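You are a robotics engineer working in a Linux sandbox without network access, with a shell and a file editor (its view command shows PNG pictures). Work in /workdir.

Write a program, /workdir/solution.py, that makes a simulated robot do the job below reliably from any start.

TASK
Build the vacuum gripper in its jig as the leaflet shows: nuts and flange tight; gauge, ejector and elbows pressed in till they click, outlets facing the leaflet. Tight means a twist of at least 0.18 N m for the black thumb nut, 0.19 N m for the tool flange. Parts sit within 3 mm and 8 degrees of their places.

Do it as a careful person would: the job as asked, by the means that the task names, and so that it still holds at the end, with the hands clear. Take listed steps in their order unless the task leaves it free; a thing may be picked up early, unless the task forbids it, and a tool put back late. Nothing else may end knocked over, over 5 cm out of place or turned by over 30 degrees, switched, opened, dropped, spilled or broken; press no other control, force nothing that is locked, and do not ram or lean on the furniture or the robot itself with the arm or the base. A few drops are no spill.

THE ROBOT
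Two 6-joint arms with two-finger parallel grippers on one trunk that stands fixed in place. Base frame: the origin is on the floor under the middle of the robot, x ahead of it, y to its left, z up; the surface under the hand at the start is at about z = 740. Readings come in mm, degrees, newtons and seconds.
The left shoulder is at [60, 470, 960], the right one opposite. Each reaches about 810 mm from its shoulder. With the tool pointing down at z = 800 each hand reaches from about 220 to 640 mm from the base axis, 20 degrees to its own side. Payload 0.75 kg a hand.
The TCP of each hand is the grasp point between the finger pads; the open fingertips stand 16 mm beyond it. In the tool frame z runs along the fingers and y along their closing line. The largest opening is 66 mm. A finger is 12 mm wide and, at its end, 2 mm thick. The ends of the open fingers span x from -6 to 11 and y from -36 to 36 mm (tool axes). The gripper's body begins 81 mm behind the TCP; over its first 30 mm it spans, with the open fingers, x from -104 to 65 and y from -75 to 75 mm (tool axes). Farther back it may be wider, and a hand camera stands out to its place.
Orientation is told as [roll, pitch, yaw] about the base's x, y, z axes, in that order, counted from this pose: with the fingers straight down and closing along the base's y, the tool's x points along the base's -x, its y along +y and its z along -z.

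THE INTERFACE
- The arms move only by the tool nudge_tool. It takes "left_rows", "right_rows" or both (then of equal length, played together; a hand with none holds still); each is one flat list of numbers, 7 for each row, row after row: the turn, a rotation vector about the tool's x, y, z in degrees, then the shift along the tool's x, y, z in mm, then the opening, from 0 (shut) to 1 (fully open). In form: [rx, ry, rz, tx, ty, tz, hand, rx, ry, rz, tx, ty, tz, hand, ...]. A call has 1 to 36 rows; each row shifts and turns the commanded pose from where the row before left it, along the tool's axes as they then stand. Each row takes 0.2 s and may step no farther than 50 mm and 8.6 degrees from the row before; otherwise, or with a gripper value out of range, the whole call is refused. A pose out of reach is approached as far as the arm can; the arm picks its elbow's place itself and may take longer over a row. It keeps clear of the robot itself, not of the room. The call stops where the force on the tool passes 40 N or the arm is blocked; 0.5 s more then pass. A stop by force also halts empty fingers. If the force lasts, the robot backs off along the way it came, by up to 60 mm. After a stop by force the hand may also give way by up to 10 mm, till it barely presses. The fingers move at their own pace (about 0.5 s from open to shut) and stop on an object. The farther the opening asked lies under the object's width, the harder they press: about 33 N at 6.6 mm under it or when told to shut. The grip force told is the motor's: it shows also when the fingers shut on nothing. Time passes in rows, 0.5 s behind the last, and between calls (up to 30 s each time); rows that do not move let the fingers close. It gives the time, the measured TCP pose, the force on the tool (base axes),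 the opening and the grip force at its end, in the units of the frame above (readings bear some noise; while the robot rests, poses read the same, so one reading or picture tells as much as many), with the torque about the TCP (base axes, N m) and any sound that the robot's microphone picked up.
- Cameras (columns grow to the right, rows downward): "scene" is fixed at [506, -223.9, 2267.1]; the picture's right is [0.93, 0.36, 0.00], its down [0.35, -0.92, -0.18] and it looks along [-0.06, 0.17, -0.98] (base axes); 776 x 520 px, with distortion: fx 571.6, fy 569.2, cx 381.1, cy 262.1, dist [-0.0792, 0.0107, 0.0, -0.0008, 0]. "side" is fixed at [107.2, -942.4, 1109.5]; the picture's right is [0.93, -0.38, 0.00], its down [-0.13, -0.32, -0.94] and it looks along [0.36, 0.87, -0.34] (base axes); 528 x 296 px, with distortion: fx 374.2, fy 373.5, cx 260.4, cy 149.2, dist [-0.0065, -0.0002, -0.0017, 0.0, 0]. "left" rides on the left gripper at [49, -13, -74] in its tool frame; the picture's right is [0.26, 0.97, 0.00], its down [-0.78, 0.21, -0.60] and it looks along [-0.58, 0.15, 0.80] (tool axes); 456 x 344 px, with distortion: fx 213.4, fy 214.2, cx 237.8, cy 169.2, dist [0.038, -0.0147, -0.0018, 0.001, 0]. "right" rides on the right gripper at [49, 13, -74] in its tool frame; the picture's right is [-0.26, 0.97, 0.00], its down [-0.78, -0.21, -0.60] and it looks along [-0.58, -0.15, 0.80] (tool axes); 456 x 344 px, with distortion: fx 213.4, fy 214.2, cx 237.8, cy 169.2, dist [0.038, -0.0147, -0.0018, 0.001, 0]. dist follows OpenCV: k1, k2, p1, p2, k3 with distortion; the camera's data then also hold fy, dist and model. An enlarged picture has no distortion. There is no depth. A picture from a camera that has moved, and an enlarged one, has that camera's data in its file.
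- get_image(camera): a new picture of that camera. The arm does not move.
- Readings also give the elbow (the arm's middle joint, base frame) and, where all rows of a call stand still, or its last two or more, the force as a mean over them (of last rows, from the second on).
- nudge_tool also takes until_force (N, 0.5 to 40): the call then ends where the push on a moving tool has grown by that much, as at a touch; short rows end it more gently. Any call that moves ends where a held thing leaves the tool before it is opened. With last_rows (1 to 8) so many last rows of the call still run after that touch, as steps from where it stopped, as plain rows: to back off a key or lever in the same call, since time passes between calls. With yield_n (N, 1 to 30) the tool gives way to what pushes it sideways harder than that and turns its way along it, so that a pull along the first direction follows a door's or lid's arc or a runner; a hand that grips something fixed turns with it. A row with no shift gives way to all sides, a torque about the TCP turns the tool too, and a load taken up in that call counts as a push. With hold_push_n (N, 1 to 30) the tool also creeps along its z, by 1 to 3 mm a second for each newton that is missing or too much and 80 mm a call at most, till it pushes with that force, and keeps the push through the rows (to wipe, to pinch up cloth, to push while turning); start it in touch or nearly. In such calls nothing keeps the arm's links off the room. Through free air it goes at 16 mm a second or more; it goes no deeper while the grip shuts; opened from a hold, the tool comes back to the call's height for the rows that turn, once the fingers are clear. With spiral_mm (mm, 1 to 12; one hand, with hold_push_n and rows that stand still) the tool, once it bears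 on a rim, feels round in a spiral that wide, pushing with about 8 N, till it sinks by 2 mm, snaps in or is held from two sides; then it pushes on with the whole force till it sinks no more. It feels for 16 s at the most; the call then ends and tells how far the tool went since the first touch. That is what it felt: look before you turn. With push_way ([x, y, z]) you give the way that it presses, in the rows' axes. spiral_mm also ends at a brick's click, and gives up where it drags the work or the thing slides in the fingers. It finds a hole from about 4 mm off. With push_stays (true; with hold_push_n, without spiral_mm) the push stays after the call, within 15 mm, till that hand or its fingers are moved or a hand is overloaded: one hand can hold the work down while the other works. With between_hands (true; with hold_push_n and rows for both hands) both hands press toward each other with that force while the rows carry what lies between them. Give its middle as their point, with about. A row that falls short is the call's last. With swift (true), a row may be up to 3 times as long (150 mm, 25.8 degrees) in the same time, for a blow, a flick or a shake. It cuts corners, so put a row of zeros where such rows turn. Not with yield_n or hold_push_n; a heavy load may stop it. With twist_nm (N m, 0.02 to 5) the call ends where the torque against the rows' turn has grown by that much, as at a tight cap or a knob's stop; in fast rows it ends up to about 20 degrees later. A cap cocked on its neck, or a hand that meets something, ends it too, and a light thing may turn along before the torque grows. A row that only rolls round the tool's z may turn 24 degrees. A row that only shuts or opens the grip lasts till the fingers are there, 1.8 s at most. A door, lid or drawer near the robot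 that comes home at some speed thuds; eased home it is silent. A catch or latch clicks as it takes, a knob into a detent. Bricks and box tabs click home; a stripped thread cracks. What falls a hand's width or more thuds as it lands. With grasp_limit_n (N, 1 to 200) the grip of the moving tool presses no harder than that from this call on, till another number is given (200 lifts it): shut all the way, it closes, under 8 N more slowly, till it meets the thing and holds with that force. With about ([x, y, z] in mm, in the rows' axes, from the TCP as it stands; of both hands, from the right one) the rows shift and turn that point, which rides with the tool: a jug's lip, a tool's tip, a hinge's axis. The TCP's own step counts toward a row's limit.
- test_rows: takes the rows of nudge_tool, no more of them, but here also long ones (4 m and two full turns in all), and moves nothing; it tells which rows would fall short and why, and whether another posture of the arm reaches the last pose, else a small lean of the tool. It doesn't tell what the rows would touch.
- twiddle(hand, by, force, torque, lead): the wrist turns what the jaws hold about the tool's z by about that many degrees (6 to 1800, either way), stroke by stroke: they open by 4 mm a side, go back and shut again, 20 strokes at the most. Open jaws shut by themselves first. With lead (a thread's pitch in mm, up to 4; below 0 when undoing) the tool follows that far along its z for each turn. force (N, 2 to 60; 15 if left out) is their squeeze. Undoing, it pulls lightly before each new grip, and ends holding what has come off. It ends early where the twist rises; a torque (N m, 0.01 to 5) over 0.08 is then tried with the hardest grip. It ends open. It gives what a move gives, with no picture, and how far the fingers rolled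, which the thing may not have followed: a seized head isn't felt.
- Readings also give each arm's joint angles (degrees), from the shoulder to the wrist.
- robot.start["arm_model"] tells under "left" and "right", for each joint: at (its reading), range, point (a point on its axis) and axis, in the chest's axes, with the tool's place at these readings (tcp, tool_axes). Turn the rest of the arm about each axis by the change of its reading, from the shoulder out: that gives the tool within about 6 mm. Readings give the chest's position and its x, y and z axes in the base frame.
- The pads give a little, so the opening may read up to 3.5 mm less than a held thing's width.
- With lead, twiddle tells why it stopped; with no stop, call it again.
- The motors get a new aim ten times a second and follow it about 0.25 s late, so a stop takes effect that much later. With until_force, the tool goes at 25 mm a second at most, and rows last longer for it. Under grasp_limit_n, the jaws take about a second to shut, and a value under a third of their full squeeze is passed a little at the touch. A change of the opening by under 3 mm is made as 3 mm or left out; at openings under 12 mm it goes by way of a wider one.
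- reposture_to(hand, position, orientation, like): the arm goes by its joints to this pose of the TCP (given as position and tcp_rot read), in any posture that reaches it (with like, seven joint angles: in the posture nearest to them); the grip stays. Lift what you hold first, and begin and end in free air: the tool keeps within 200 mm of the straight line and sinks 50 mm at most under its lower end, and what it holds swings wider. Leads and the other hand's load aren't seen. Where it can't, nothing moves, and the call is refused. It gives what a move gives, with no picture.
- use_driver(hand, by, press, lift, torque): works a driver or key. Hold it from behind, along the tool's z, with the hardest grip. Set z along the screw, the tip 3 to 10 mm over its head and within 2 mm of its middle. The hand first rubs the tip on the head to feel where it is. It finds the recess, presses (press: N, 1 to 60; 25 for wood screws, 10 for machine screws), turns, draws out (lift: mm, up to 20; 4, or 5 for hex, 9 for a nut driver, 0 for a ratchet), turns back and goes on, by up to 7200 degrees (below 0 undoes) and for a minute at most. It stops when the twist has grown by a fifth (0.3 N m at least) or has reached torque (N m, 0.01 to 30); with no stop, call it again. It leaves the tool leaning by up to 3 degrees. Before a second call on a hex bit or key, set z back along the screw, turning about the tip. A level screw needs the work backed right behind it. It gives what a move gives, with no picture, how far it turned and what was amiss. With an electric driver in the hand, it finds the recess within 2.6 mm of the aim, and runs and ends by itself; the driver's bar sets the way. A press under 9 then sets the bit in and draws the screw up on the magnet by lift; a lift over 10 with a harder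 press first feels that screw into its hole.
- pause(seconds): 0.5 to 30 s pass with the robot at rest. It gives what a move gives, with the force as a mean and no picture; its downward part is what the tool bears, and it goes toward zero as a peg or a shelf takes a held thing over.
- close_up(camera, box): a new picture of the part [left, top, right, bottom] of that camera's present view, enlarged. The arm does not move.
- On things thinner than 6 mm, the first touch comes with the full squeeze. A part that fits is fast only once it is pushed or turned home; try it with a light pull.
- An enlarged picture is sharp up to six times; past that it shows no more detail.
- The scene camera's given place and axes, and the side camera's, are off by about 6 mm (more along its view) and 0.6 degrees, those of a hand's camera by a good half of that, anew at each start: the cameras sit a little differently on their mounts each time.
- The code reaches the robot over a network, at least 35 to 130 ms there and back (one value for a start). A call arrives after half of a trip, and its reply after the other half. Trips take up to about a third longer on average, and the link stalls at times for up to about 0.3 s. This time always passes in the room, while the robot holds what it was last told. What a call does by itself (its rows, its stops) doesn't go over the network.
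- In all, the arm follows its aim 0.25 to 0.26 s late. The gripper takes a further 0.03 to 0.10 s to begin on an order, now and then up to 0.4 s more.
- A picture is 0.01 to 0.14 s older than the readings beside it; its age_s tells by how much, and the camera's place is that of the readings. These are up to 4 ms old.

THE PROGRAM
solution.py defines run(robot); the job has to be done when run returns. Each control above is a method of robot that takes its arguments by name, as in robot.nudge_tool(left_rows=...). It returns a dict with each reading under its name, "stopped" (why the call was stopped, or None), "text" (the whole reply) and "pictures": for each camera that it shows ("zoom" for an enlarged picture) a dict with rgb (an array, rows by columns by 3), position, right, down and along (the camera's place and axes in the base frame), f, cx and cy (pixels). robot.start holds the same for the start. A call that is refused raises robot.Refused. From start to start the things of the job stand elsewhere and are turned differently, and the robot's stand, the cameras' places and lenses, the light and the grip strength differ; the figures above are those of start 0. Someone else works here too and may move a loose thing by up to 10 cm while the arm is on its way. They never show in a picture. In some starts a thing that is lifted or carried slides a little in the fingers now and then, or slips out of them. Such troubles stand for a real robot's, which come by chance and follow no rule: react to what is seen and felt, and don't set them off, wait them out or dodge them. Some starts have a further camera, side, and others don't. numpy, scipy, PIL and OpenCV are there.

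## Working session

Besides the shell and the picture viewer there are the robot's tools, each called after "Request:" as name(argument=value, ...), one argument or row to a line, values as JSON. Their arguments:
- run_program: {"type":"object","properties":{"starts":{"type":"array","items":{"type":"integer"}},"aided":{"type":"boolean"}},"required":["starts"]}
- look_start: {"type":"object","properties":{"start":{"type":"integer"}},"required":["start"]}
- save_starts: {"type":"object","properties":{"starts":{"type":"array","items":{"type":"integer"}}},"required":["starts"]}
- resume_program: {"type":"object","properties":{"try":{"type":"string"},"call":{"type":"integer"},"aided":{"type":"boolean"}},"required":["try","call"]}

Start 0 reads:
t: 0.0
left_position: [308.5, 173.8, 1086.0]
left_tcp_rot: [0.9, 0.8, -0.2]
left_force: [0.2, 0.2, 0.6]
left_moment: [0.02, -0.04, 0.01]
left_width: 66.0
left_grip_force: 0.0
left_joint angles: [50.0, 6.4, 0.0, 77.0, 0.1, 97.8, 49.7]
left_elbow: [120.2, 399.1, 1250.9]
right_position: [345.3, -64.3, 958.1]
right_tcp_rot: [-1.1, 0.8, 0.4]
right_force: [-0.6, -0.6, 0.5]
right_moment: [-0.03, 0.0, 0.01]
right_width: 66.0
right_grip_force: 0.1
right_joint angles: [54.9, 30.2, 0.0, 65.8, 0.1, 85.3, 54.4]
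right_elbow: [175.9, -305.0, 1189.1]
chest position: [0.0, 0.1, 960.0]
chest axes: [[1.0, -0.0002, 0.0], [0.0002, 1.0, 0.0], [0.0, 0.0, 1.0]]
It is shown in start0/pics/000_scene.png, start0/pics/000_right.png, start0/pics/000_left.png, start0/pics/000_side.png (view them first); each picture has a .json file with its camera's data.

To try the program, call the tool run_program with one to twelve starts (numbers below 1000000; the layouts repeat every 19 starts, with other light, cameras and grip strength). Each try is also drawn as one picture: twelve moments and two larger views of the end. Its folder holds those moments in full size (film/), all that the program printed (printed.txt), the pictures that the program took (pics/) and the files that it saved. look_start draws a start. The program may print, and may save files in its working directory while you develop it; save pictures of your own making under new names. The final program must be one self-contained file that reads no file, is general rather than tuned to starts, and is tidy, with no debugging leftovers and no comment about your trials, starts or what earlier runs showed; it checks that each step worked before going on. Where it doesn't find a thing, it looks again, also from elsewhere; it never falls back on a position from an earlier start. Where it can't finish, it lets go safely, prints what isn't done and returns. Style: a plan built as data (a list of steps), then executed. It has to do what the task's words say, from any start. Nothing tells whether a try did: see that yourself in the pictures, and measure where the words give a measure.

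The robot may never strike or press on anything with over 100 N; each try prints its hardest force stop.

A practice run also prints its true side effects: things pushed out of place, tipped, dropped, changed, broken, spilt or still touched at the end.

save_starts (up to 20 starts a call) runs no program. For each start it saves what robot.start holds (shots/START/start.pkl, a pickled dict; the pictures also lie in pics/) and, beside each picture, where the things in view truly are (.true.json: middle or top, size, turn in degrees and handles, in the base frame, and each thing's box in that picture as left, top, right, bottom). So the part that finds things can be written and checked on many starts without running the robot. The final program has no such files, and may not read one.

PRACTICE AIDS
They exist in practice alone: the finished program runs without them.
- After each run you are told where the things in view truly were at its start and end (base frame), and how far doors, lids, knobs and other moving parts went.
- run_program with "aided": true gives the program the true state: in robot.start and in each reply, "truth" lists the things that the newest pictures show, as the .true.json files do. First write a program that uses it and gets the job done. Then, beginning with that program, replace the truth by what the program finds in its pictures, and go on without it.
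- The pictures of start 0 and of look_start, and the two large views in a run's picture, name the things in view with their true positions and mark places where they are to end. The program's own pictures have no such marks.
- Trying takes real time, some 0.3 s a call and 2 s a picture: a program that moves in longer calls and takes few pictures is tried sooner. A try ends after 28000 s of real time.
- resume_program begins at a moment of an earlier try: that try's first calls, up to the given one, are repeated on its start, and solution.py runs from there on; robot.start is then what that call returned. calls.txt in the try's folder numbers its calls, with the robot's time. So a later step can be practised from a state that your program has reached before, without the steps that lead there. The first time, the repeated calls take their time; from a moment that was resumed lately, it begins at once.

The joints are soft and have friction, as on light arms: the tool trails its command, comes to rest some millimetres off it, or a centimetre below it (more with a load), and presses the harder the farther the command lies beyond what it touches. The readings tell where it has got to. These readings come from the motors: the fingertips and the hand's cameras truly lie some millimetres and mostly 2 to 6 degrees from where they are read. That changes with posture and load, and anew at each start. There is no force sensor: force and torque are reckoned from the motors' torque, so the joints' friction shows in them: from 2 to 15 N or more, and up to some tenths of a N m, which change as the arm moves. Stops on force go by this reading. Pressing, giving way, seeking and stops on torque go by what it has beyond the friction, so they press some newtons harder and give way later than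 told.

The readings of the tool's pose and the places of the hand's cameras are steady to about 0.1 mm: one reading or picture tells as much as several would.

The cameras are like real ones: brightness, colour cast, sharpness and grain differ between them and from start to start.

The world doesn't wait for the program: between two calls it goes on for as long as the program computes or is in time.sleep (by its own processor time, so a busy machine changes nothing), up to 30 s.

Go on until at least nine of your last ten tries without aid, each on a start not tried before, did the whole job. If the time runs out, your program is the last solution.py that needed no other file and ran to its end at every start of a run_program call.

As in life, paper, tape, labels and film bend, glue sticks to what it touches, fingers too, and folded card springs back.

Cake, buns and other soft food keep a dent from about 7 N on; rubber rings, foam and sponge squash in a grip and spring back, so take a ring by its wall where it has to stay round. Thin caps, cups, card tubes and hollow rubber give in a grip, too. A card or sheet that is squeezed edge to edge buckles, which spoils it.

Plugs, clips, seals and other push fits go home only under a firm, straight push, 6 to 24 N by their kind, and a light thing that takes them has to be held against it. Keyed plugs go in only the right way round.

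```bash
cd /workdir; ls -laR . | head -60; cat start0/pics/*.json; nproc; free -g; python3 -c "import cv2, scipy, numpy; print(cv2.__version__, scipy.__version__, numpy.__version__)"
```

```text
.:
total 16
drwxr-xr-x  4 agent agent 4096 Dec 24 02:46 .
drwxr-xr-x 22 root  root  4096 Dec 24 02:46 ..
drwxr-xr-x  2 agent agent 4096 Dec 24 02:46 pics
drwxr-xr-x  3 agent agent 4096 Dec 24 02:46 start0

./pics:
total 8
drwxr-xr-x 2 agent agent 4096 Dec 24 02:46 .
drwxr-xr-x 4 agent agent 4096 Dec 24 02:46 ..

./start0:
total 12
drwxr-xr-x 3 agent agent 4096 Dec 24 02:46 .
drwxr-xr-x 4 agent agent 4096 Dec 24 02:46 ..
drwxr-xr-x 2 agent agent 4096 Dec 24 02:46 pics

./start0/pics:
total 1348
drwxr-xr-x 2 agent agent   4096 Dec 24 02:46 .
drwxr-xr-x 3 agent agent   4096 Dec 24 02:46 ..
-rw-r--r-- 1 agent agent    272 Jan  1  1970 000_left.json
-rw-r--r-- 1 agent agent 237629 Jan  1  1970 000_left.png
-rw-r--r-- 1 agent agent    275 Jan  1  1970 000_right.json
-rw-r--r-- 1 agent agent 214738 Jan  1  1970 000_right.png
-rw-r--r-- 1 agent agent    272 Jan  1  1970 000_scene.json
-rw-r--r-- 1 agent agent 620215 Jan  1  1970 000_scene.png
-rw-r--r-- 1 agent agent    272 Jan  1  1970 000_side.json
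-rw-r--r-- 1 agent agent 273251 Jan  1  1970 000_side.png
{"position": [261.4, 160.1, 1160.0], "right": [-0.2501, 0.968, 0.0194], "down": [0.7847, 0.1909, 0.5898], "along": [0.5672, 0.1627, -0.8074], "f": 213.4, "cx": 237.8, "cy": 169.2, "fy": 214.2, "dist": [0.038, -0.0147, -0.0018, 0.001, 0], "model": "radial", "age_s": 0.037}{"position": [298.3, -50.3, 1032.8], "right": [0.2511, 0.9677, -0.0208], "down": [0.7849, -0.1909, 0.5895], "along": [0.5665, -0.1643, -0.8075], "f": 213.4, "cx": 237.8, "cy": 169.2, "fy": 214.2, "dist": [0.038, -0.0147, -0.0018, 0.001, 0], "model": "radial", "age_s": 0.025}{"position": [506.0, -223.9, 2267.1], "right": [0.9328, 0.3604, 0.0], "down": [0.3546, -0.9178, -0.1785], "along": [-0.0643, 0.1665, -0.9839], "f": 571.6, "cx": 381.1, "cy": 262.1, "fy": 569.2, "dist": [-0.0792, 0.0107, 0.0, -0.0008, 0], "model": "radial", "age_s": 0.031}{"position": [107.2, -942.4, 1109.5], "right": [0.9255, -0.3786, 0.0], "down": [-0.13, -0.3178, -0.9392], "along": [0.3556, 0.8693, -0.3433], "f": 374.2, "cx": 260.4, "cy": 149.2, "fy": 373.5, "dist": [-0.0065, -0.0002, -0.0017, 0.0, 0], "model": "radial", "age_s": 0.016}2
               total        used        free      shared  buff/cache   available
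Mem:               3           0           3           0           0           3
Swap:              0           0           0
4.12.0 1.16.1 2.3.5
```

View /workdir/start0/pics/000_scene.png

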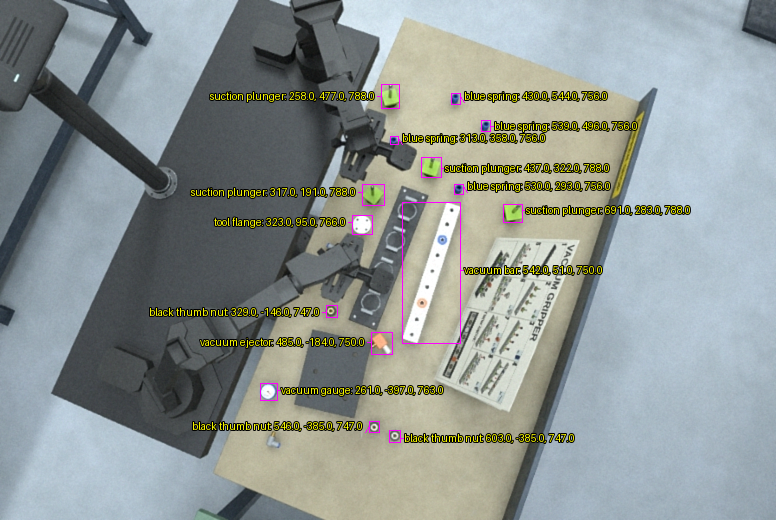

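View /workdir/start0/pics/000_right.png

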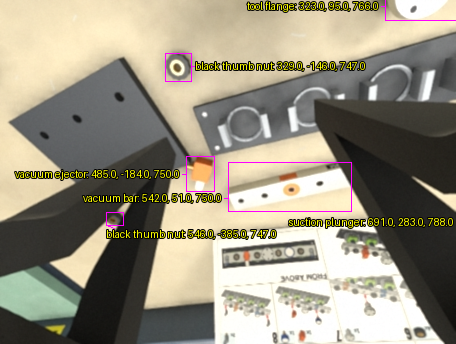

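View /workdir/start0/pics/000_left.png

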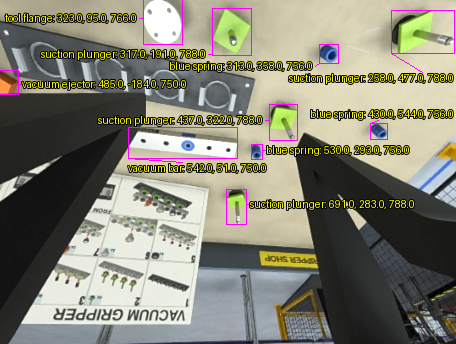

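View /workdir/start0/pics/000_side.png

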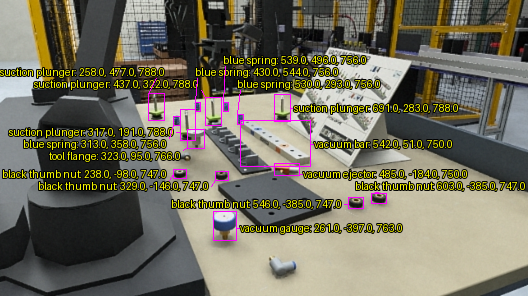

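Request:
save_starts(
  starts=[0,1,2,3,4,5,6,7,8,9,10,11,12,13,14,15,16,17,18],
)

```text
shots/0: start.pkl, pics/000_scene.true.json, pics/000_right.true.json, pics/000_left.true.json, pics/000_side.true.json
shots/1: start.pkl, pics/000_scene.true.json, pics/000_right.true.json, pics/000_left.true.json, pics/000_side.true.json
shots/2: start.pkl, pics/000_scene.true.json, pics/000_right.true.json, pics/000_left.true.json, pics/000_side.true.json
shots/3: start.pkl, pics/000_scene.true.json, pics/000_right.true.json, pics/000_left.true.json, pics/000_side.true.json
shots/4: start.pkl, pics/000_scene.true.json, pics/000_right.true.json, pics/000_left.true.json, pics/000_side.true.json
shots/5: start.pkl, pics/000_scene.true.json, pics/000_right.true.json, pics/000_left.true.json, pics/000_side.true.json
shots/6: start.pkl, pics/000_scene.true.json, pics/000_right.true.json, pics/000_left.true.json, pics/000_side.true.json
shots/7: start.pkl, pics/000_scene.true.json, pics/000_right.true.json, pics/000_left.true.json, pics/000_side.true.json
shots/8: start.pkl, pics/000_scene.true.json, pics/000_right.true.json, pics/000_left.true.json, pics/000_side.true.json
shots/9: start.pkl, pics/000_scene.true.json, pics/000_right.true.json, pics/000_left.true.json, pics/000_side.true.json
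shots/10: start.pkl, pics/000_scene.true.json, pics/000_right.true.json, pics/000_left.true.json, pics/000_side.true.json
shots/11: start.pkl, pics/000_scene.true.json, pics/000_right.true.json, pics/000_left.true.json, pics/000_side.true.json
shots/12: start.pkl, pics/000_scene.true.json, pics/000_right.true.json, pics/000_left.true.json, pics/000_side.true.json
shots/13: start.pkl, pics/000_scene.true.json, pics/000_right.true.json, pics/000_left.true.json, pics/000_side.true.json
shots/14: start.pkl, pics/000_scene.true.json, pics/000_right.true.json, pics/000_left.true.json, pics/000_side.true.json
shots/15: start.pkl, pics/000_scene.true.json, pics/000_right.true.json, pics/000_left.true.json, pics/000_side.true.json
shots/16: start.pkl, pics/000_scene.true.json, pics/000_right.true.json, pics/000_left.true.json, pics/000_side.true.json
shots/17: start.pkl, pics/000_scene.true.json, pics/000_right.true.json, pics/000_left.true.json, pics/000_side.true.json
shots/18: start.pkl, pics/000_scene.true.json, pics/000_right.true.json, pics/000_left.true.json, pics/000_side.true.json
```

```bash
cd /workdir; cat > solution.py <<'EOF'
import pickle
def run(robot):
    s = robot.start
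    for k,v in s.items():
        if k!='pictures': print(k, v)
    r = robot.close_up(camera='scene', box=[430,230,600,420])
    print(r['text'])
    r = robot.close_up(camera='scene', box=[470,235,590,325])
    r = robot.close_up(camera='scene', box=[435,320,555,415])
    r = robot.close_up(camera='scene', box=[340,180,470,350])
    r = robot.close_up(camera='left', box=[0,170,220,330])
    r = robot.close_up(camera='right', box=[200,220,420,344])
    print({k:v for k,v in r.items() if k!='pictures'})
    print({k:{a:b for a,b in v.items() if a!='rgb'} for k,v in r['pictures'].items()})
EOF
```

```text
(no output)
```

Request:
run_program(
  starts=[0],
  aided=true,
)

```text
start 0: the program ran to its end; ended at 1 s after 6 calls; force stops 0; side effects: none; picture: runs/002_start0/film.png
truly, at the start (base frame, mm): suction plunger middle [691.0, 283.0, 788.0], turned -151.0 degrees; blue spring middle [530.0, 293.0, 756.0], turned -170.0 degrees; suction plunger middle [437.0, 322.0, 788.0], turned 93.0 degrees; blue spring middle [430.0, 544.0, 756.0], turned 105.0 degrees; suction plunger middle [317.0, 191.0, 788.0], turned 164.0 degrees; blue spring middle [313.0, 358.0, 756.0], turned 104.0 degrees; suction plunger middle [258.0, 477.0, 788.0], turned -143.0 degrees; blue spring middle [539.0, 496.0, 756.0], turned -169.0 degrees; vacuum bar middle [542.0, 51.0, 750.0], turned -87.0 degrees; black thumb nut middle [603.0, -385.0, 747.0], turned -18.0 degrees; black thumb nut middle [546.0, -385.0, 747.0], turned -170.0 degrees; black thumb nut middle [238.0, -98.0, 747.0], turned -14.0 degrees; black thumb nut middle [329.0, -146.0, 747.0], turned 163.0 degrees; tool flange middle [323.0, 95.0, 766.0], turned 61.0 degrees; vacuum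 gauge middle [261.0, -397.0, 763.0], turned 18.0 degrees; vacuum ejector middle [485.0, -184.0, 750.0], turned -41.0 degrees
truly, at the end (base frame, mm): suction plunger middle [691.0, 283.0, 788.0], turned -151.0 degrees; blue spring middle [530.0, 293.0, 756.0], turned -170.0 degrees; suction plunger middle [437.0, 322.0, 788.0], turned 93.0 degrees; blue spring middle [430.0, 544.0, 756.0], turned 105.0 degrees; suction plunger middle [317.0, 191.0, 788.0], turned 164.0 degrees; blue spring middle [313.0, 358.0, 756.0], turned 104.0 degrees; suction plunger middle [258.0, 477.0, 788.0], turned -143.0 degrees; blue spring middle [539.0, 496.0, 756.0], turned -169.0 degrees; vacuum bar middle [542.0, 51.0, 750.0], turned -87.0 degrees; black thumb nut middle [603.0, -385.0, 747.0], turned -18.0 degrees; black thumb nut middle [546.0, -385.0, 747.0], turned -170.0 degrees; black thumb nut middle [238.0, -98.0, 747.0], turned -14.0 degrees; black thumb nut middle [329.0, -146.0, 747.0], turned 163.0 degrees; tool flange middle [323.0, 95.0, 766.0], turned 61.0 degrees; vacuum gauge middle [261.0, -397.0, 763.0], turned 18.0 degrees; vacuum ejector middle [485.0, -184.0, 750.0], turned -41.0 degrees
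.0, 283.0, 788.0], 'size': [44.0, 44.0, 97.0], 'yaw': -151.0, 'tilt': 0, 'foot_top_z': [740.0, 837.0]}, {'name': 'blue spring', 'centre': [530.0, 293.0, 756.0], 'size': [21.0, 21.0, 32.0], 'yaw': -170.0, 'tilt': 0, 'foot_top_z': [740.0, 772.0]}, {'name': 'suction plunger', 'centre': [437.0, 322.0, 788.0], 'size': [44.0, 44.0, 97.0], 'yaw': 93.0, 'tilt': 0, 'foot_top_z': [740.0, 837.0]}, {'name': 'blue spring', 'centre': [430.0, 544.0, 756.0], 'size': [21.0, 21.0, 32.0], 'yaw': 105.0, 'tilt': 0, 'foot_top_z': [740.0, 772.0]}, {'name': 'suction plunger', 'centre': [317.0, 191.0, 788.0], 'size': [44.0, 44.0, 97.0], 'yaw': 164.0, 'tilt': 0, 'foot_top_z': [740.0, 837.0]}, {'name': 'blue spring', 'centre': [313.0, 358.0, 756.0], 'size': [21.0, 21.0, 32.0], 'yaw': 104.0, 'tilt': 0, 'foot_top_z': [740.0, 772.0]}, {'name': 'suction plunger', 'centre': [258.0, 477.0, 788.0], 'size': [44.0, 44.0, 97.0], 'yaw': -143.0, 'tilt': 0, 'foot_top_z': [740.0, 837.0]}, {'name': 'blue spring', 'centre': [539.0, 496.0, 756.0], 'size': [21.0, 21.0, 32.0], 'yaw': -169.0, 'tilt': 0, 'foot_top_z': [740.0, 772.0]}, {'name': 'vacuum bar', 'centre': [542.0, 51.0, 750.0], 'size': [390.0, 40.0, 20.0], 'yaw': -87.0, 'tilt': 0, 'foot_top_z': [740.0, 760.0]}, {'name': 'black thumb nut', 'centre': [603.0, -385.0, 747.0], 'size': [28.0, 28.0, 14.0], 'yaw': -18.0, 'tilt': 0, 'foot_top_z': [740.0, 754.0]}, {'name': 'black thumb nut', 'centre': [546.0, -385.0, 747.0], 'size': [28.0, 28.0, 14.0], 'yaw': -170.0, 'tilt': 0, 'foot_top_z': [740.0, 754.0]}, {'name': 'black thumb nut', 'centre': [238.0, -98.0, 747.0], 'size': [28.0, 28.0, 14.0], 'yaw': -14.0, 'tilt': 0, 'foot_top_z': [740.0, 754.0]}, {'name': 'black thumb nut', 'centre': [329.0, -146.0, 747.0], 'size': [28.0, 28.0, 14.0], 'yaw': 163.0, 'tilt': 0, 'foot_top_z':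 [740.0, 754.0]}, {'name': 'tool flange', 'centre': [323.0, 95.0, 766.0], 'size': [50.0, 50.0, 52.0], 'yaw': 61.0, 'tilt': 0, 'foot_top_z': [740.0, 792.0]}, {'name': 'vacuum gauge', 'centre': [261.0, -397.0, 763.0], 'size': [40.0, 40.0, 46.0], 'yaw': 18.0, 'tilt': 0, 'foot_top_z': [740.0, 786.0]}, {'name': 'vacuum ejector', 'centre': [485.0, -184.0, 750.0], 'size': [20.0, 58.0, 40.0], 'yaw': -41.0, 'tilt': 90, 'foot_top_z': [740.0, 760.0]}]}
{'zoom': {'position': array([ 298.3,  -50.1, 1033.1]), 'right': array([ 0.2512,  0.9677, -0.0199]), 'down': array([ 0.7863, -0.192 ,  0.5873]), 'along': array([ 0.5645, -0.1632, -0.8091]), 'f': 450.4, 'cx': 79.6, 'cy': -30.9, 'age_s': 0.038}}
```

```bash
cd /workdir; ls -R runs | head -50; cat runs/002_start0/printed.txt | cut -c1-1500 | head -60; cat runs/002_start0/calls.txt; cat shots/0/pics/000_scene.true.json
```

```text
runs:
002_start0

runs/002_start0:
calls.txt
film
film.png
pics
printed.txt
solution.py

runs/002_start0/film:
00_0s.png
01_0s.png
02_0s.png
03_0s.png
04_0s.png
05_0s.png
06_1s.png
07_1s.png
08_1s.png
09_1s.png
10_1s.png
11_1s.png

runs/002_start0/pics:
000_left.json
000_left.png
000_right.json
000_right.png
000_scene.json
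000_scene.png
000_side.json
000_side.png
001_zoom.json
001_zoom.png
002_zoom.json
002_zoom.png
003_zoom.json
003_zoom.png
004_zoom.json
004_zoom.png
005_zoom.json
005_zoom.png
006_zoom.json
006_zoom.png
stopped None
text t: 0.0
left_position: [308.5, 173.8, 1086.0]
left_tcp_rot: [0.9, 0.8, -0.2]
left_force: [0.2, 0.2, 0.6]
left_moment: [0.02, -0.04, 0.01]
left_width: 66.0
left_grip_force: 0.0
left_joint angles: [50.0, 6.4, 0.0, 77.0, 0.1, 97.8, 49.7]
left_elbow: [120.2, 399.1, 1250.9]
right_position: [345.3, -64.3, 958.1]
right_tcp_rot: [-1.1, 0.8, 0.4]
right_force: [-0.6, -0.6, 0.5]
right_moment: [-0.03, 0.0, 0.01]
right_width: 66.0
right_grip_force: 0.1
right_joint angles: [54.9, 30.2, 0.0, 65.8, 0.1, 85.3, 54.4]
right_elbow: [175.9, -305.0, 1189.1]
chest position: [0.0, 0.1, 960.0]
chest axes: [[1.0, -0.0002, 0.0], [0.0002, 1.0, 0.0], [0.0, 0.0, 1.0]]
t 0.0
left_position [308.5, 173.8, 1086.0]
left_tcp_rot [0.9, 0.8, -0.2]
left_force [0.2, 0.2, 0.6]
left_moment [0.02, -0.04, 0.01]
left_width 66.0
left_grip_force 0.0
left_joint angles [50.0, 6.4, 0.0, 77.0, 0.1, 97.8, 49.7]
left_elbow [120.2, 399.1, 1250.9]
right_position [345.3, -64.3, 958.1]
right_tcp_rot [-1.1, 0.8, 0.4]
right_force [-0.6, -0.6, 0.5]
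right_moment [-0.03, 0.0, 0.01]
right_width 66.0
right_grip_force 0.1
right_joint angles [54.9, 30.2, 0.0, 65.8, 0.1, 85.3, 54.4]
right_elbow [175.9, -305.0, 1189.1]
chest position [0.0, 0.1, 960.0]
chest axes [[1.0, -0.0002, 0.0], [0.0002, 1.0, 0.0], [0.0, 0.0, 1.0]]
truth [{'name': 'suction plunger', 'centre': [691.0, 283.0, 788.0], 'size': [44.0, 44.0, 97.0], 'yaw': -151.0, 'tilt': 0, 'foot_top_z': [740.0, 837.0]}, {'name': 'blue spring', 'centre': [530.0, 293.0, 756.0], 'size': [21.0, 21.0, 32.0], 'yaw': -170.0, 'tilt': 0, 'foot_top_z': [740.0, 772.0]}, {'name': 'suction plunger', 'centre': [437.0, 322.0, 788.0], 'size': [44.0, 44.0, 97.0], 'yaw': 93.0, 'tilt': 0, 'foot_top_z': [740.0, 837.0]}, {'name': 'blue spring', 'centre': [430.0, 544.0, 756.0], 'size': [21.0, 21.0, 32.0], 'yaw': 105.0, 'tilt': 0, 'foot_top_z': [740.0, 772.0]}, {'name': 'suction plunger', 'centre': [317.0, 191.0, 788.0], 'size': [44.0, 44.0, 97.0], 'yaw': 164.0, 'tilt': 0, 'foot_top_z': [740.0, 837.0]}, {'name': 'blue spring', 'centre': [313.0, 358.0, 756.0], 'size': [21.0, 21.0, 32.0], 'yaw': 104.0, 'tilt': 0, 'foot_top_z': [740.0, 772.0]}, {'name': 'suction plunger', 'centre': [258.0, 477.0, 788.0], 'size': [44.0, 44.0, 97.0], 'yaw': -143.0, 'tilt': 0, 'foot_top_z': [740.0, 837.0]}, {'name': 'blue spring', 'centre': [539.0, 496.0, 756.0], 'size': [21.0, 21.0, 32.0], 'yaw': -169.0, 'tilt': 0, 'foot_top_z': [740.0, 772.0]}, {'name': 'vacuum bar', 'centre': [542.0, 51.0, 750.0], 'size': [390.0, 40.0, 20.0], 'yaw': -87.0, 'tilt': 0, 'foot_top_z': [740.0, 760.0]}, {'name': 'black thumb nut', 'centre': [603.0, -385.0, 747.0], 'size': [28.0, 28.0, 14.0], 'yaw': -18.0, 'tilt': 0, 'foot_top_z': [740.0, 754.0]}, {'name': 'black thumb nut', 'centre': [546.0, -385.0, 747.0]
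arm_model {'left': {'at': [49.99, 6.43, 0.0, 77.03, 0.06, 97.77, 49.73], 'range': [[-175.0, 175.0], [-104.0, 70.0], [0.0, 0.0], [2.0, 178.0], [-175.0, 175.0], [-105.0, 126.0], [-175.0, 175.0]], 'point': [[60.0, 470.0, -48.0], [60.0, 470.0, 0.0], [60.0, 470.0, 0.0], [119.7, 398.9, 291.4], [247.4, 246.8, 314.2], [311.3, 170.7, 325.6], [309.8, 172.3, 220.9]], 'axis': [[0.0, 0.0, -1.0], [0.7659, 0.643, 0.0], [0.0, 0.0, 0.0], [0.7659, 0.643, 0.0], [-0.6388, 0.7609, -0.1139], [0.766, 0.6429, -0.001], [0.0146, -0.0158, 0.9998]], 'slides': [False, False, False, False, False, False, False], 'tcp': [308.5, 173.8, 125.9], 'tool_axes': [[-0.9999, 0.0036, 0.0138], [0.0039, 0.9999, 0.0158], [-0.0138, 0.0158, -0.9998]]}, 'right': {'at': [54.85, 30.21, 0.0, 65.83, 0.08, 85.34, 54.41], 'range': [[-175.0, 175.0], [-104.0, 70.0], [0.0, 0.0], [2.0, 178.0], [-175.0, 175.0], [-105.0, 126.0], [-175.0, 175.0]], 'point': [[60.0, -470.0, -48.1], [60.0, -470.0, 0.0], [60.0, -470.0, 0.0], [176.5, -304.5, 229.3], [291.0, -141.9, 208.3], [348.3, -60.6, 197.8], [346.7, -62.5, 93.0]], 'axis': [[0.0, 0.0, 1.0], [-0.8177, 0.5757, 0.0], [0.0, 0.0, 0.0], [-0.8177, 0.5757, 0.0], [0.5725, 0.8132, -0.1052], [-0.8176, 0.5758, 0.0014], [-0.015, -0.0189, -0.9997]], 'slides': [False, False, False, False, False, False, False], 'tcp': [345.3, -64.3, -1.9], 'tool_axes': [[-0.9999, -0.0067, 0.0144], [-0.0069, 0.9998, -0.0188], [-0.0142, -0.0189, -0.9997]]}}
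2.68 times; it has an f, cx and cy of its own
{'stopped': None, 'text': '2.11 times; it has an f, cx and cy of its own', '2.11 times; it has an f, cx and cy of its own': '', 'truth': [{'name': 'suction plunger', 'centre': [691.0, 283.0, 788.0], 'size': [44.0, 44.0, 97.0], 'yaw': -151.0, 'tilt': 0, 'foot_top_z': [740.0, 837.0]}, {'name': 'blue spring', 'centre': [530.0, 293.0, 756.0], 'size': [21.0, 21.0, 32.0], 'yaw': -170.0, 'tilt': 0, 'foot_top_z': [740.0, 772.0]}, {'name': 'suction plunger', 'centre': [437.0, 322.0, 788.0], 'size': [44.0, 44.0, 97.0], 'yaw': 93.0, 'tilt': 0, 'foot_top_z': [740.0, 837.0]}, {'name': 'blue spring', 'centre': [430.0, 544.0, 756.0], 'size': [21.0, 21.0, 32.0], 'yaw': 105.0, 'tilt': 0, 'foot_top_z': [740.0, 772.0]}, {'name': 'suction plunger', 'centre': [317.0, 191.0, 788.0], 'size': [44.0, 44.0, 97.0], 'yaw': 164.0, 'tilt': 0, 'foot_top_z': [740.0, 837.0]}, {'name': 'blue spring', 'centre': [313.0, 358.0, 756.0], 'size': [21.0, 21.0, 32.0], 'yaw': 104.0, 'tilt': 0, 'foot_top_z': [740.0, 772.0]}, {'name': 'suction plunger', 'centre': [258.0, 477.0, 788.0], 'size': [44.0, 44.0, 97.0], 'yaw': -143.0, 'tilt': 0, 'foot_top_z': [740.0, 837.0]}, {'name': 'blue spring', 'centre': [539.0, 496.0, 756.0], 'size': [21.0, 21.0, 32.0], 'yaw': -169.0, 'tilt': 0, 'foot_top_z': [740.0, 772.0]}, {'name': 'vacuum bar', 'centre': [542.0, 51.0, 750.0], 'size': [390.0, 40.0, 20.0], 'yaw': -87.0, 'tilt': 0, 'foot_top_z': [740.0, 760.0]}, {'name': 'black thumb nut', 'centre': [603.0, -385.0, 747.0], 'size': [28.0
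{'zoom': {'position': array([ 298.3,  -50.1, 1033.1]), 'right': array([ 0.2512,  0.9677, -0.0199]), 'down': array([ 0.7863, -0.192 ,  0.5873]), 'along': array([ 0.5645, -0.1632, -0.8091]), 'f': 450.4, 'cx': 79.6, 'cy': -30.9, 'age_s': 0.038}}
1 0.1 s close_up
2 0.2 s close_up
3 0.2 s close_up
4 0.3 s close_up
5 0.4 s close_up
6 0.5 s close_up
{"time_s": 0.0, "things": [{"name": "suction plunger", "centre": [691.0, 283.0, 788.0], "size": [44.0, 44.0, 97.0], "yaw": -151.0, "tilt": 0, "foot_top_z": [740.0, 837.0], "box": [503, 204, 522, 222]}, {"name": "blue spring", "centre": [530.0, 293.0, 756.0], "size": [21.0, 21.0, 32.0], "yaw": -170.0, "tilt": 0, "foot_top_z": [740.0, 772.0], "box": [454, 184, 463, 194]}, {"name": "suction plunger", "centre": [437.0, 322.0, 788.0], "size": [44.0, 44.0, 97.0], "yaw": 93.0, "tilt": 0, "foot_top_z": [740.0, 837.0], "box": [421, 157, 441, 177]}, {"name": "blue spring", "centre": [430.0, 544.0, 756.0], "size": [21.0, 21.0, 32.0], "yaw": 105.0, "tilt": 0, "foot_top_z": [740.0, 772.0], "box": [451, 93, 460, 104]}, {"name": "suction plunger", "centre": [317.0, 191.0, 788.0], "size": [44.0, 44.0, 97.0], "yaw": 164.0, "tilt": 0, "foot_top_z": [740.0, 837.0], "box": [362, 184, 384, 205]}, {"name": "blue spring", "centre": [313.0, 358.0, 756.0], "size": [21.0, 21.0, 32.0], "yaw": 104.0, "tilt": 0, "foot_top_z": [740.0, 772.0], "box": [390, 136, 398, 144]}, {"name": "suction plunger", "centre": [258.0, 477.0, 788.0], "size": [44.0, 44.0, 97.0], "yaw": -143.0, "tilt": 0, "foot_top_z": [740.0, 837.0], "box": [381, 84, 399, 108]}, {"name": "blue spring", "centre": [539.0, 496.0, 756.0], "size": [21.0, 21.0, 32.0], "yaw": -169.0, "tilt": 0, "foot_top_z": [740.0, 772.0], "box": [481, 120, 490, 131]}, {"name": "vacuum bar", "centre": [542.0, 51.0, 750.0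], "size": [390.0, 40.0, 20.0], "yaw": -87.0, "tilt": 0, "foot_top_z": [740.0, 760.0], "box": [402, 202, 460, 343]}, {"name": "black thumb nut", "centre": [603.0, -385.0, 747.0], "size": [28.0, 28.0, 14.0], "yaw": -18.0, "tilt": 0, "foot_top_z": [740.0, 754.0], "box": [389, 430, 400, 442]}, {"name": "black thumb nut", "centre": [546.0, -385.0, 747.0], "size": [28.0, 28.0, 14.0], "yaw": -170.0, "tilt": 0, "foot_top_z": [740.0, 754.0], "box": [369, 421, 379, 432]}, {"name": "black thumb nut", "centre": [238.0, -98.0, 747.0], "size": [28.0, 28.0, 14.0], "yaw": -14.0, "tilt": 0, "foot_top_z": [740.0, 754.0]}, {"name": "black thumb nut", "centre": [329.0, -146.0, 747.0], "size": [28.0, 28.0, 14.0], "yaw": 163.0, "tilt": 0, "foot_top_z": [740.0, 754.0], "box": [326, 305, 337, 317]}, {"name": "tool flange", "centre": [323.0, 95.0, 766.0], "size": [50.0, 50.0, 52.0], "yaw": 61.0, "tilt": 0, "foot_top_z": [740.0, 792.0], "box": [352, 215, 372, 234]}, {"name": "vacuum gauge", "centre": [261.0, -397.0, 763.0], "size": [40.0, 40.0, 46.0], "yaw": 18.0, "tilt": 0, "foot_top_z": [740.0, 786.0], "box": [260, 383, 277, 400]}, {"name": "vacuum ejector", "centre": [485.0, -184.0, 750.0], "size": [20.0, 58.0, 40.0], "yaw": -41.0, "tilt": 90, "foot_top_z": [740.0, 760.0], "box": [371, 332, 392, 354]}]}
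```

View /workdir/runs/002_start0/film.png

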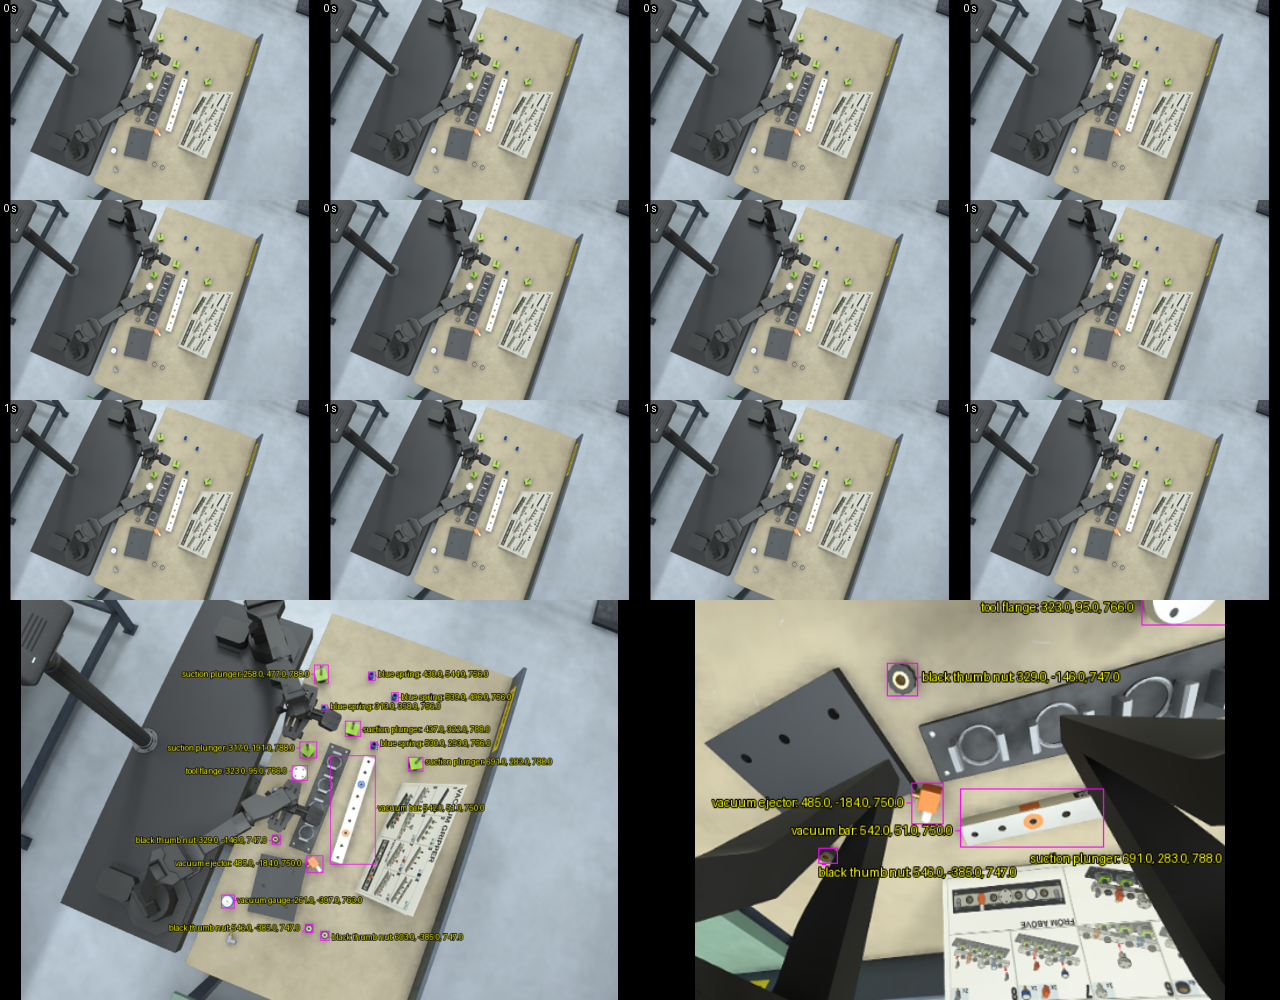

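View /workdir/runs/002_start0/pics/001_zoom.png

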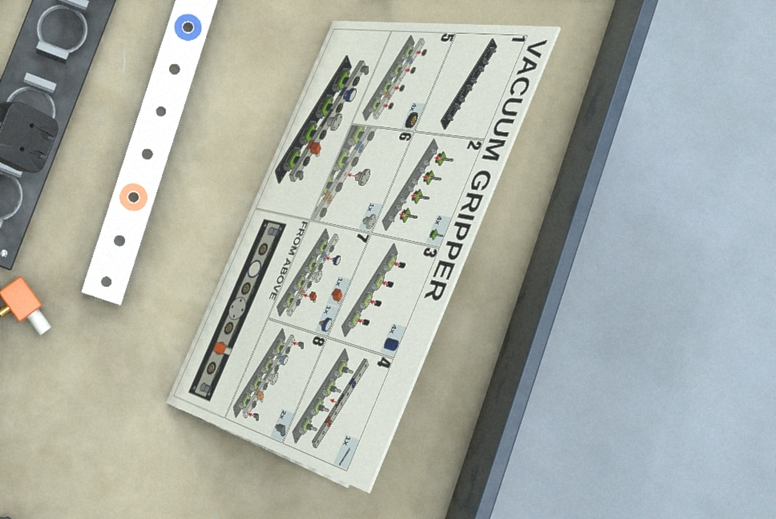

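View /workdir/runs/002_start0/pics/004_zoom.png

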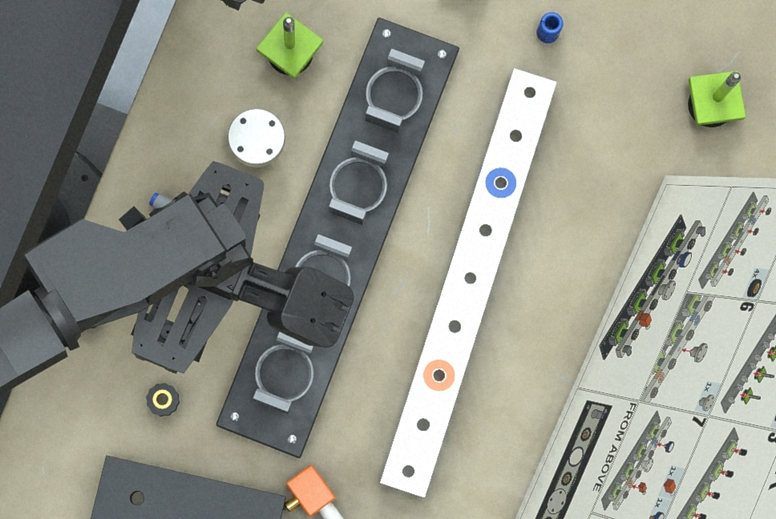

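View /workdir/runs/002_start0/pics/005_zoom.png

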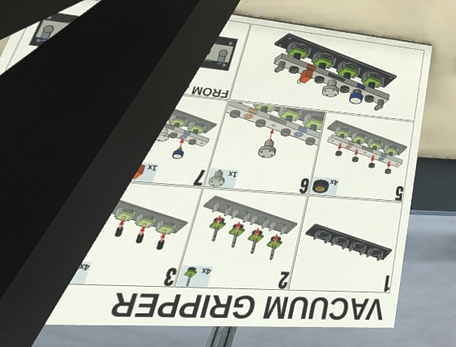

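```bash
cd /workdir; cat > solution.py <<'EOF'
import numpy as np, os, sys, time
from scipy.spatial.transform import Rotation as Rot
R0=np.diag([-1.,1,-1])
def rot(rpy): return Rot.from_euler('xyz',rpy,degrees=True).as_matrix()@R0
class Arm:
    def __init__(s,robot,h):
        s.r=robot;s.h=h;s.last=robot.start
        s.p=np.array(s.last[h+'_position']);s.R=rot(s.last[h+'_tcp_rot']);s.g=1
    def go(s,p,rpy,g=None,step=30,**kw):
        p=np.array(p,float);R=rot(rpy)
        if g is not None:s.g=g
        rv=Rot.from_matrix(s.R.T@R).as_rotvec()
        n=max(1,int(np.ceil(max(np.linalg.norm(p-s.p)/step,np.degrees(np.linalg.norm(rv))/8))))
        rows=[];Rc=s.R.copy();d=(p-s.p)/n
        for i in range(n):
            rows+=list(np.degrees(rv/n))+list(Rc.T@d)+[s.g]
            Rc=Rc@Rot.from_rotvec(rv/n).as_matrix()
        r=s.r.nudge_tool(**{s.h+'_rows':[float(x) for x in rows]},**kw)
        s.p=p;s.R=R;s.last=r
        print('cmd',p,rpy,'got',r[s.h+'_position'],r[s.h+'_tcp_rot'],r[s.h+'_force'],r['stopped'],list(r.get('pictures',{})))
        return r
def run(robot):
    print(os.getcwd(), os.listdir('.'), os.path.exists('/workdir/shots'), sys.version, os.cpu_count())
    print([m for m in dir(robot) if not m.startswith('_')])
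    a=Arm(robot,'right')
    r=a.go([480,-80,1000],[0,-15,0])
    print(r['text'])
    print(r.keys())
    r=robot.get_image(camera='right')
    print(r['text'])
    r=a.go([560,-100,960],[0,-25,0])
    r=robot.get_image(camera='right')
    for box in ([60,0,260,150],[200,0,400,150],[120,120,320,270]):
        robot.close_up(camera='right',box=box)
    r=a.go([560,-100,1000],[0,-5,0])
    r=robot.get_image(camera='right')
    r=a.go([480,-80,1000],[0,-15,0])
    r=a.go([480,-80,1000],[0,-15,0])
    r=a.go([480,-80,1000],[0,-15,0])
    r=a.go([480,-80,999],[0,-15,0])
    r=a.go([480,-80,998],[0,-15,0])
    r=a.go([480,-80,997],[0,-15,0])
EOF
```

```text
(no output)
```

Request:
run_program(
  starts=[0],
)

```text
start 0: the program ran to its end; ended at 10 s after 15 calls; force stops 0; side effects: none; picture: runs/003_start0/film.png
truly, at the start (base frame, mm): suction plunger middle [691.0, 283.0, 788.0], turned -151.0 degrees; blue spring middle [530.0, 293.0, 756.0], turned -170.0 degrees; suction plunger middle [437.0, 322.0, 788.0], turned 93.0 degrees; blue spring middle [430.0, 544.0, 756.0], turned 105.0 degrees; suction plunger middle [317.0, 191.0, 788.0], turned 164.0 degrees; blue spring middle [313.0, 358.0, 756.0], turned 104.0 degrees; suction plunger middle [258.0, 477.0, 788.0], turned -143.0 degrees; blue spring middle [539.0, 496.0, 756.0], turned -169.0 degrees; vacuum bar middle [542.0, 51.0, 750.0], turned -87.0 degrees; black thumb nut middle [603.0, -385.0, 747.0], turned -18.0 degrees; black thumb nut middle [546.0, -385.0, 747.0], turned -170.0 degrees; black thumb nut middle [238.0, -98.0, 747.0], turned -14.0 degrees; black thumb nut middle [329.0, -146.0, 747.0], turned 163.0 degrees; tool flange middle [323.0, 95.0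, 766.0], turned 61.0 degrees; vacuum gauge middle [261.0, -397.0, 763.0], turned 18.0 degrees; vacuum ejector middle [485.0, -184.0, 750.0], turned -41.0 degrees
truly, at the end (base frame, mm): suction plunger middle [691.0, 283.0, 788.0], turned -151.0 degrees; blue spring middle [530.0, 293.0, 756.0], turned -170.0 degrees; suction plunger middle [437.0, 322.0, 788.0], turned 93.0 degrees; blue spring middle [430.0, 544.0, 756.0], turned 105.0 degrees; suction plunger middle [317.0, 191.0, 788.0], turned 164.0 degrees; blue spring middle [313.0, 358.0, 756.0], turned 104.0 degrees; suction plunger middle [258.0, 477.0, 788.0], turned -143.0 degrees; blue spring middle [539.0, 496.0, 756.0], turned -169.0 degrees; vacuum bar middle [542.0, 51.0, 750.0], turned -87.0 degrees; black thumb nut middle [603.0, -385.0, 747.0], turned -18.0 degrees; black thumb nut middle [546.0, -385.0, 747.0], turned -170.0 degrees; black thumb nut middle [238.0, -98.0, 747.0], turned -14.0 degrees; black thumb nut middle [329.0, -146.0, 747.0], turned 163.0 degrees; tool flange middle [323.0, 95.0, 766.0], turned 61.0 degrees; vacuum gauge middle [261.0, -397.0, 763.0], turned 18.0 degrees; vacuum ejector middle [485.0, -184.0, 750.0], turned -41.0 degrees
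/workdir/runs/003_start0 ['.link', 'solution.py', 'printed.txt', 'pics'] True 3.13.15 (main, Aug  5 2026, 12:25:43) [GCC 15.3.0] 2
['Refused', 'start']
cmd [ 480.  -80. 1000.] [0, -15, 0] got [476.8, -81.5, 1000.4] [0.1, -14.4, -0.1] [-10.1, -11.4, -4.0] None []
t: 1.7
left_position: [308.5, 173.8, 1086.0]
left_tcp_rot: [0.9, 0.8, -0.2]
left_force: [0.4, 0.6, -0.5]
left_moment: [-0.09, -0.01, -0.01]
left_width: 66.0
left_grip_force: 0.0
left_joint angles: [50.0, 6.4, 0.0, 77.0, 0.1, 97.8, 49.7]
left_elbow: [120.2, 399.1, 1250.9]
right_position: [476.8, -81.5, 1000.4]
right_tcp_rot: [0.1, -14.4, -0.1]
right_force: [-10.1, -11.4, -4.0]
right_moment: [0.1, 0.0, -0.08]
right_width: 66.0
right_grip_force: 0.1
right_joint angles: [46.6, 39.6, 0.0, 42.6, -10.3, 87.7, 46.1]
right_elbow: [223.0, -298.0, 1152.9]
right joints allow a turn about the tool's z of: [120.0, -220.0]
chest position: [0.0, 0.1, 960.0]
chest axes: [[1.0, 0.0, 0.0], [0.0, 1.0, 0.0], [0.0, 0.0, 1.0]]
dict_keys(['stopped', 'text', 't', 'left_position', 'left_tcp_rot', 'left_force', 'left_moment', 'left_width', 'left_grip_force', 'left_joint angles', 'left_elbow', 'right_position', 'right_tcp_rot', 'right_force', 'right_moment', 'right_width', 'right_grip_force', 'right_joint angles', 'right_elbow', "right joints allow a turn about the tool's z of", 'chest position', 'chest axes', 'pictures'])
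taken
cmd [ 560. -100.  960.] [0, -25, 0] got [555.4, -98.6, 961.0] [0.3, -24.0, -0.4] [-12.9, -10.2, -2.1] None []
cmd [ 560. -100. 1000.] [0, -5, 0] got [555.3, -99.5, 974.1] [0.5, -17.8, -0.3] [-4.9, -4.4, 0.2] None []
cmd [ 480.  -80. 1000.] [0, -15, 0] got [479.8, -77.6, 945.5] [-0.1, -27.2, 0.4] [9.4, 9.9, 0.3] None []
cmd [ 480.  -80. 1000.] [0, -15, 0] got [479.6, -78.2, 944.8] [-0.2, -27.3, 0.4] [8.3, 10.6, 0.4] None []
cmd [ 480.  -80. 1000.] [0, -15, 0] got [479.6, -78.3, 944.9] [-0.2, -27.3, 0.4] [8.5, 9.8, 0.1] None []
cmd [480. -80. 999.] [0, -15, 0] got [479.8, -77.9, 945.0] [-0.1, -27.4, 0.4] [7.7, 10.1, 0.6] None []
cmd [480. -80. 998.] [0, -15, 0] got [479.8, -77.8, 944.6] [-0.1, -27.4, 0.4] [7.3, 9.8, 0.5] None []
cmd [480. -80. 997.] [0, -15, 0] got [480.3, -79.3, 944.9] [-0.5, -27.5, 0.4] [2.4, 1.9, -1.5] None []
```

```bash
cd /workdir; ls runs/003_start0/pics; cat runs/003_start0/calls.txt; cat > mont.py <<'EOF'
import sys, numpy as np
from PIL import Image, ImageDraw
def mont(files, out, cols=3, scale=1.0, labels=True):
    ims=[Image.open(f).convert('RGB') if isinstance(f,str) else Image.fromarray(f) for f in files]
    ims=[i.resize((int(i.width*scale),int(i.height*scale)),Image.LANCZOS) for i in ims]
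    w=max(i.width for i in ims);h=max(i.height for i in ims)
    rows=(len(ims)+cols-1)//cols
    M=Image.new('RGB',(w*cols,h*rows))
    for k,i in enumerate(ims):
        M.paste(i,((k%cols)*w,(k//cols)*h))
        if labels and isinstance(files[k],str): ImageDraw.Draw(M).text(((k%cols)*w+3,(k//cols)*h+3),'/'.join(files[k].split('/')[-3::2]),fill=(255,0,0))
    M.save(out)
if __name__=='__main__':
    mont(sys.argv[4:],sys.argv[1],int(sys.argv[2]),float(sys.argv[3]))
EOF
python3 mont.py /tmp/m.png 3 1 $(ls runs/003_start0/pics/*.png | grep -v 000_)
```

```text
000_left.json
000_left.png
000_right.json
000_right.png
000_scene.json
000_scene.png
000_side.json
000_side.png
002_right.json
002_right.png
004_right.json
004_right.png
005_zoom.json
005_zoom.png
006_zoom.json
006_zoom.png
007_zoom.json
007_zoom.png
009_right.json
009_right.png
1 1.7 s nudge_tool
2 1.8 s get_image
3 3.2 s nudge_tool
4 3.2 s get_image
5 3.3 s close_up
6 3.4 s close_up
7 3.4 s close_up
8 4.5 s nudge_tool
9 4.5 s get_image
10 5.9 s nudge_tool
11 6.7 s nudge_tool
12 7.4 s nudge_tool
13 8.2 s nudge_tool
14 9.0 s nudge_tool
15 9.7 s nudge_tool
```

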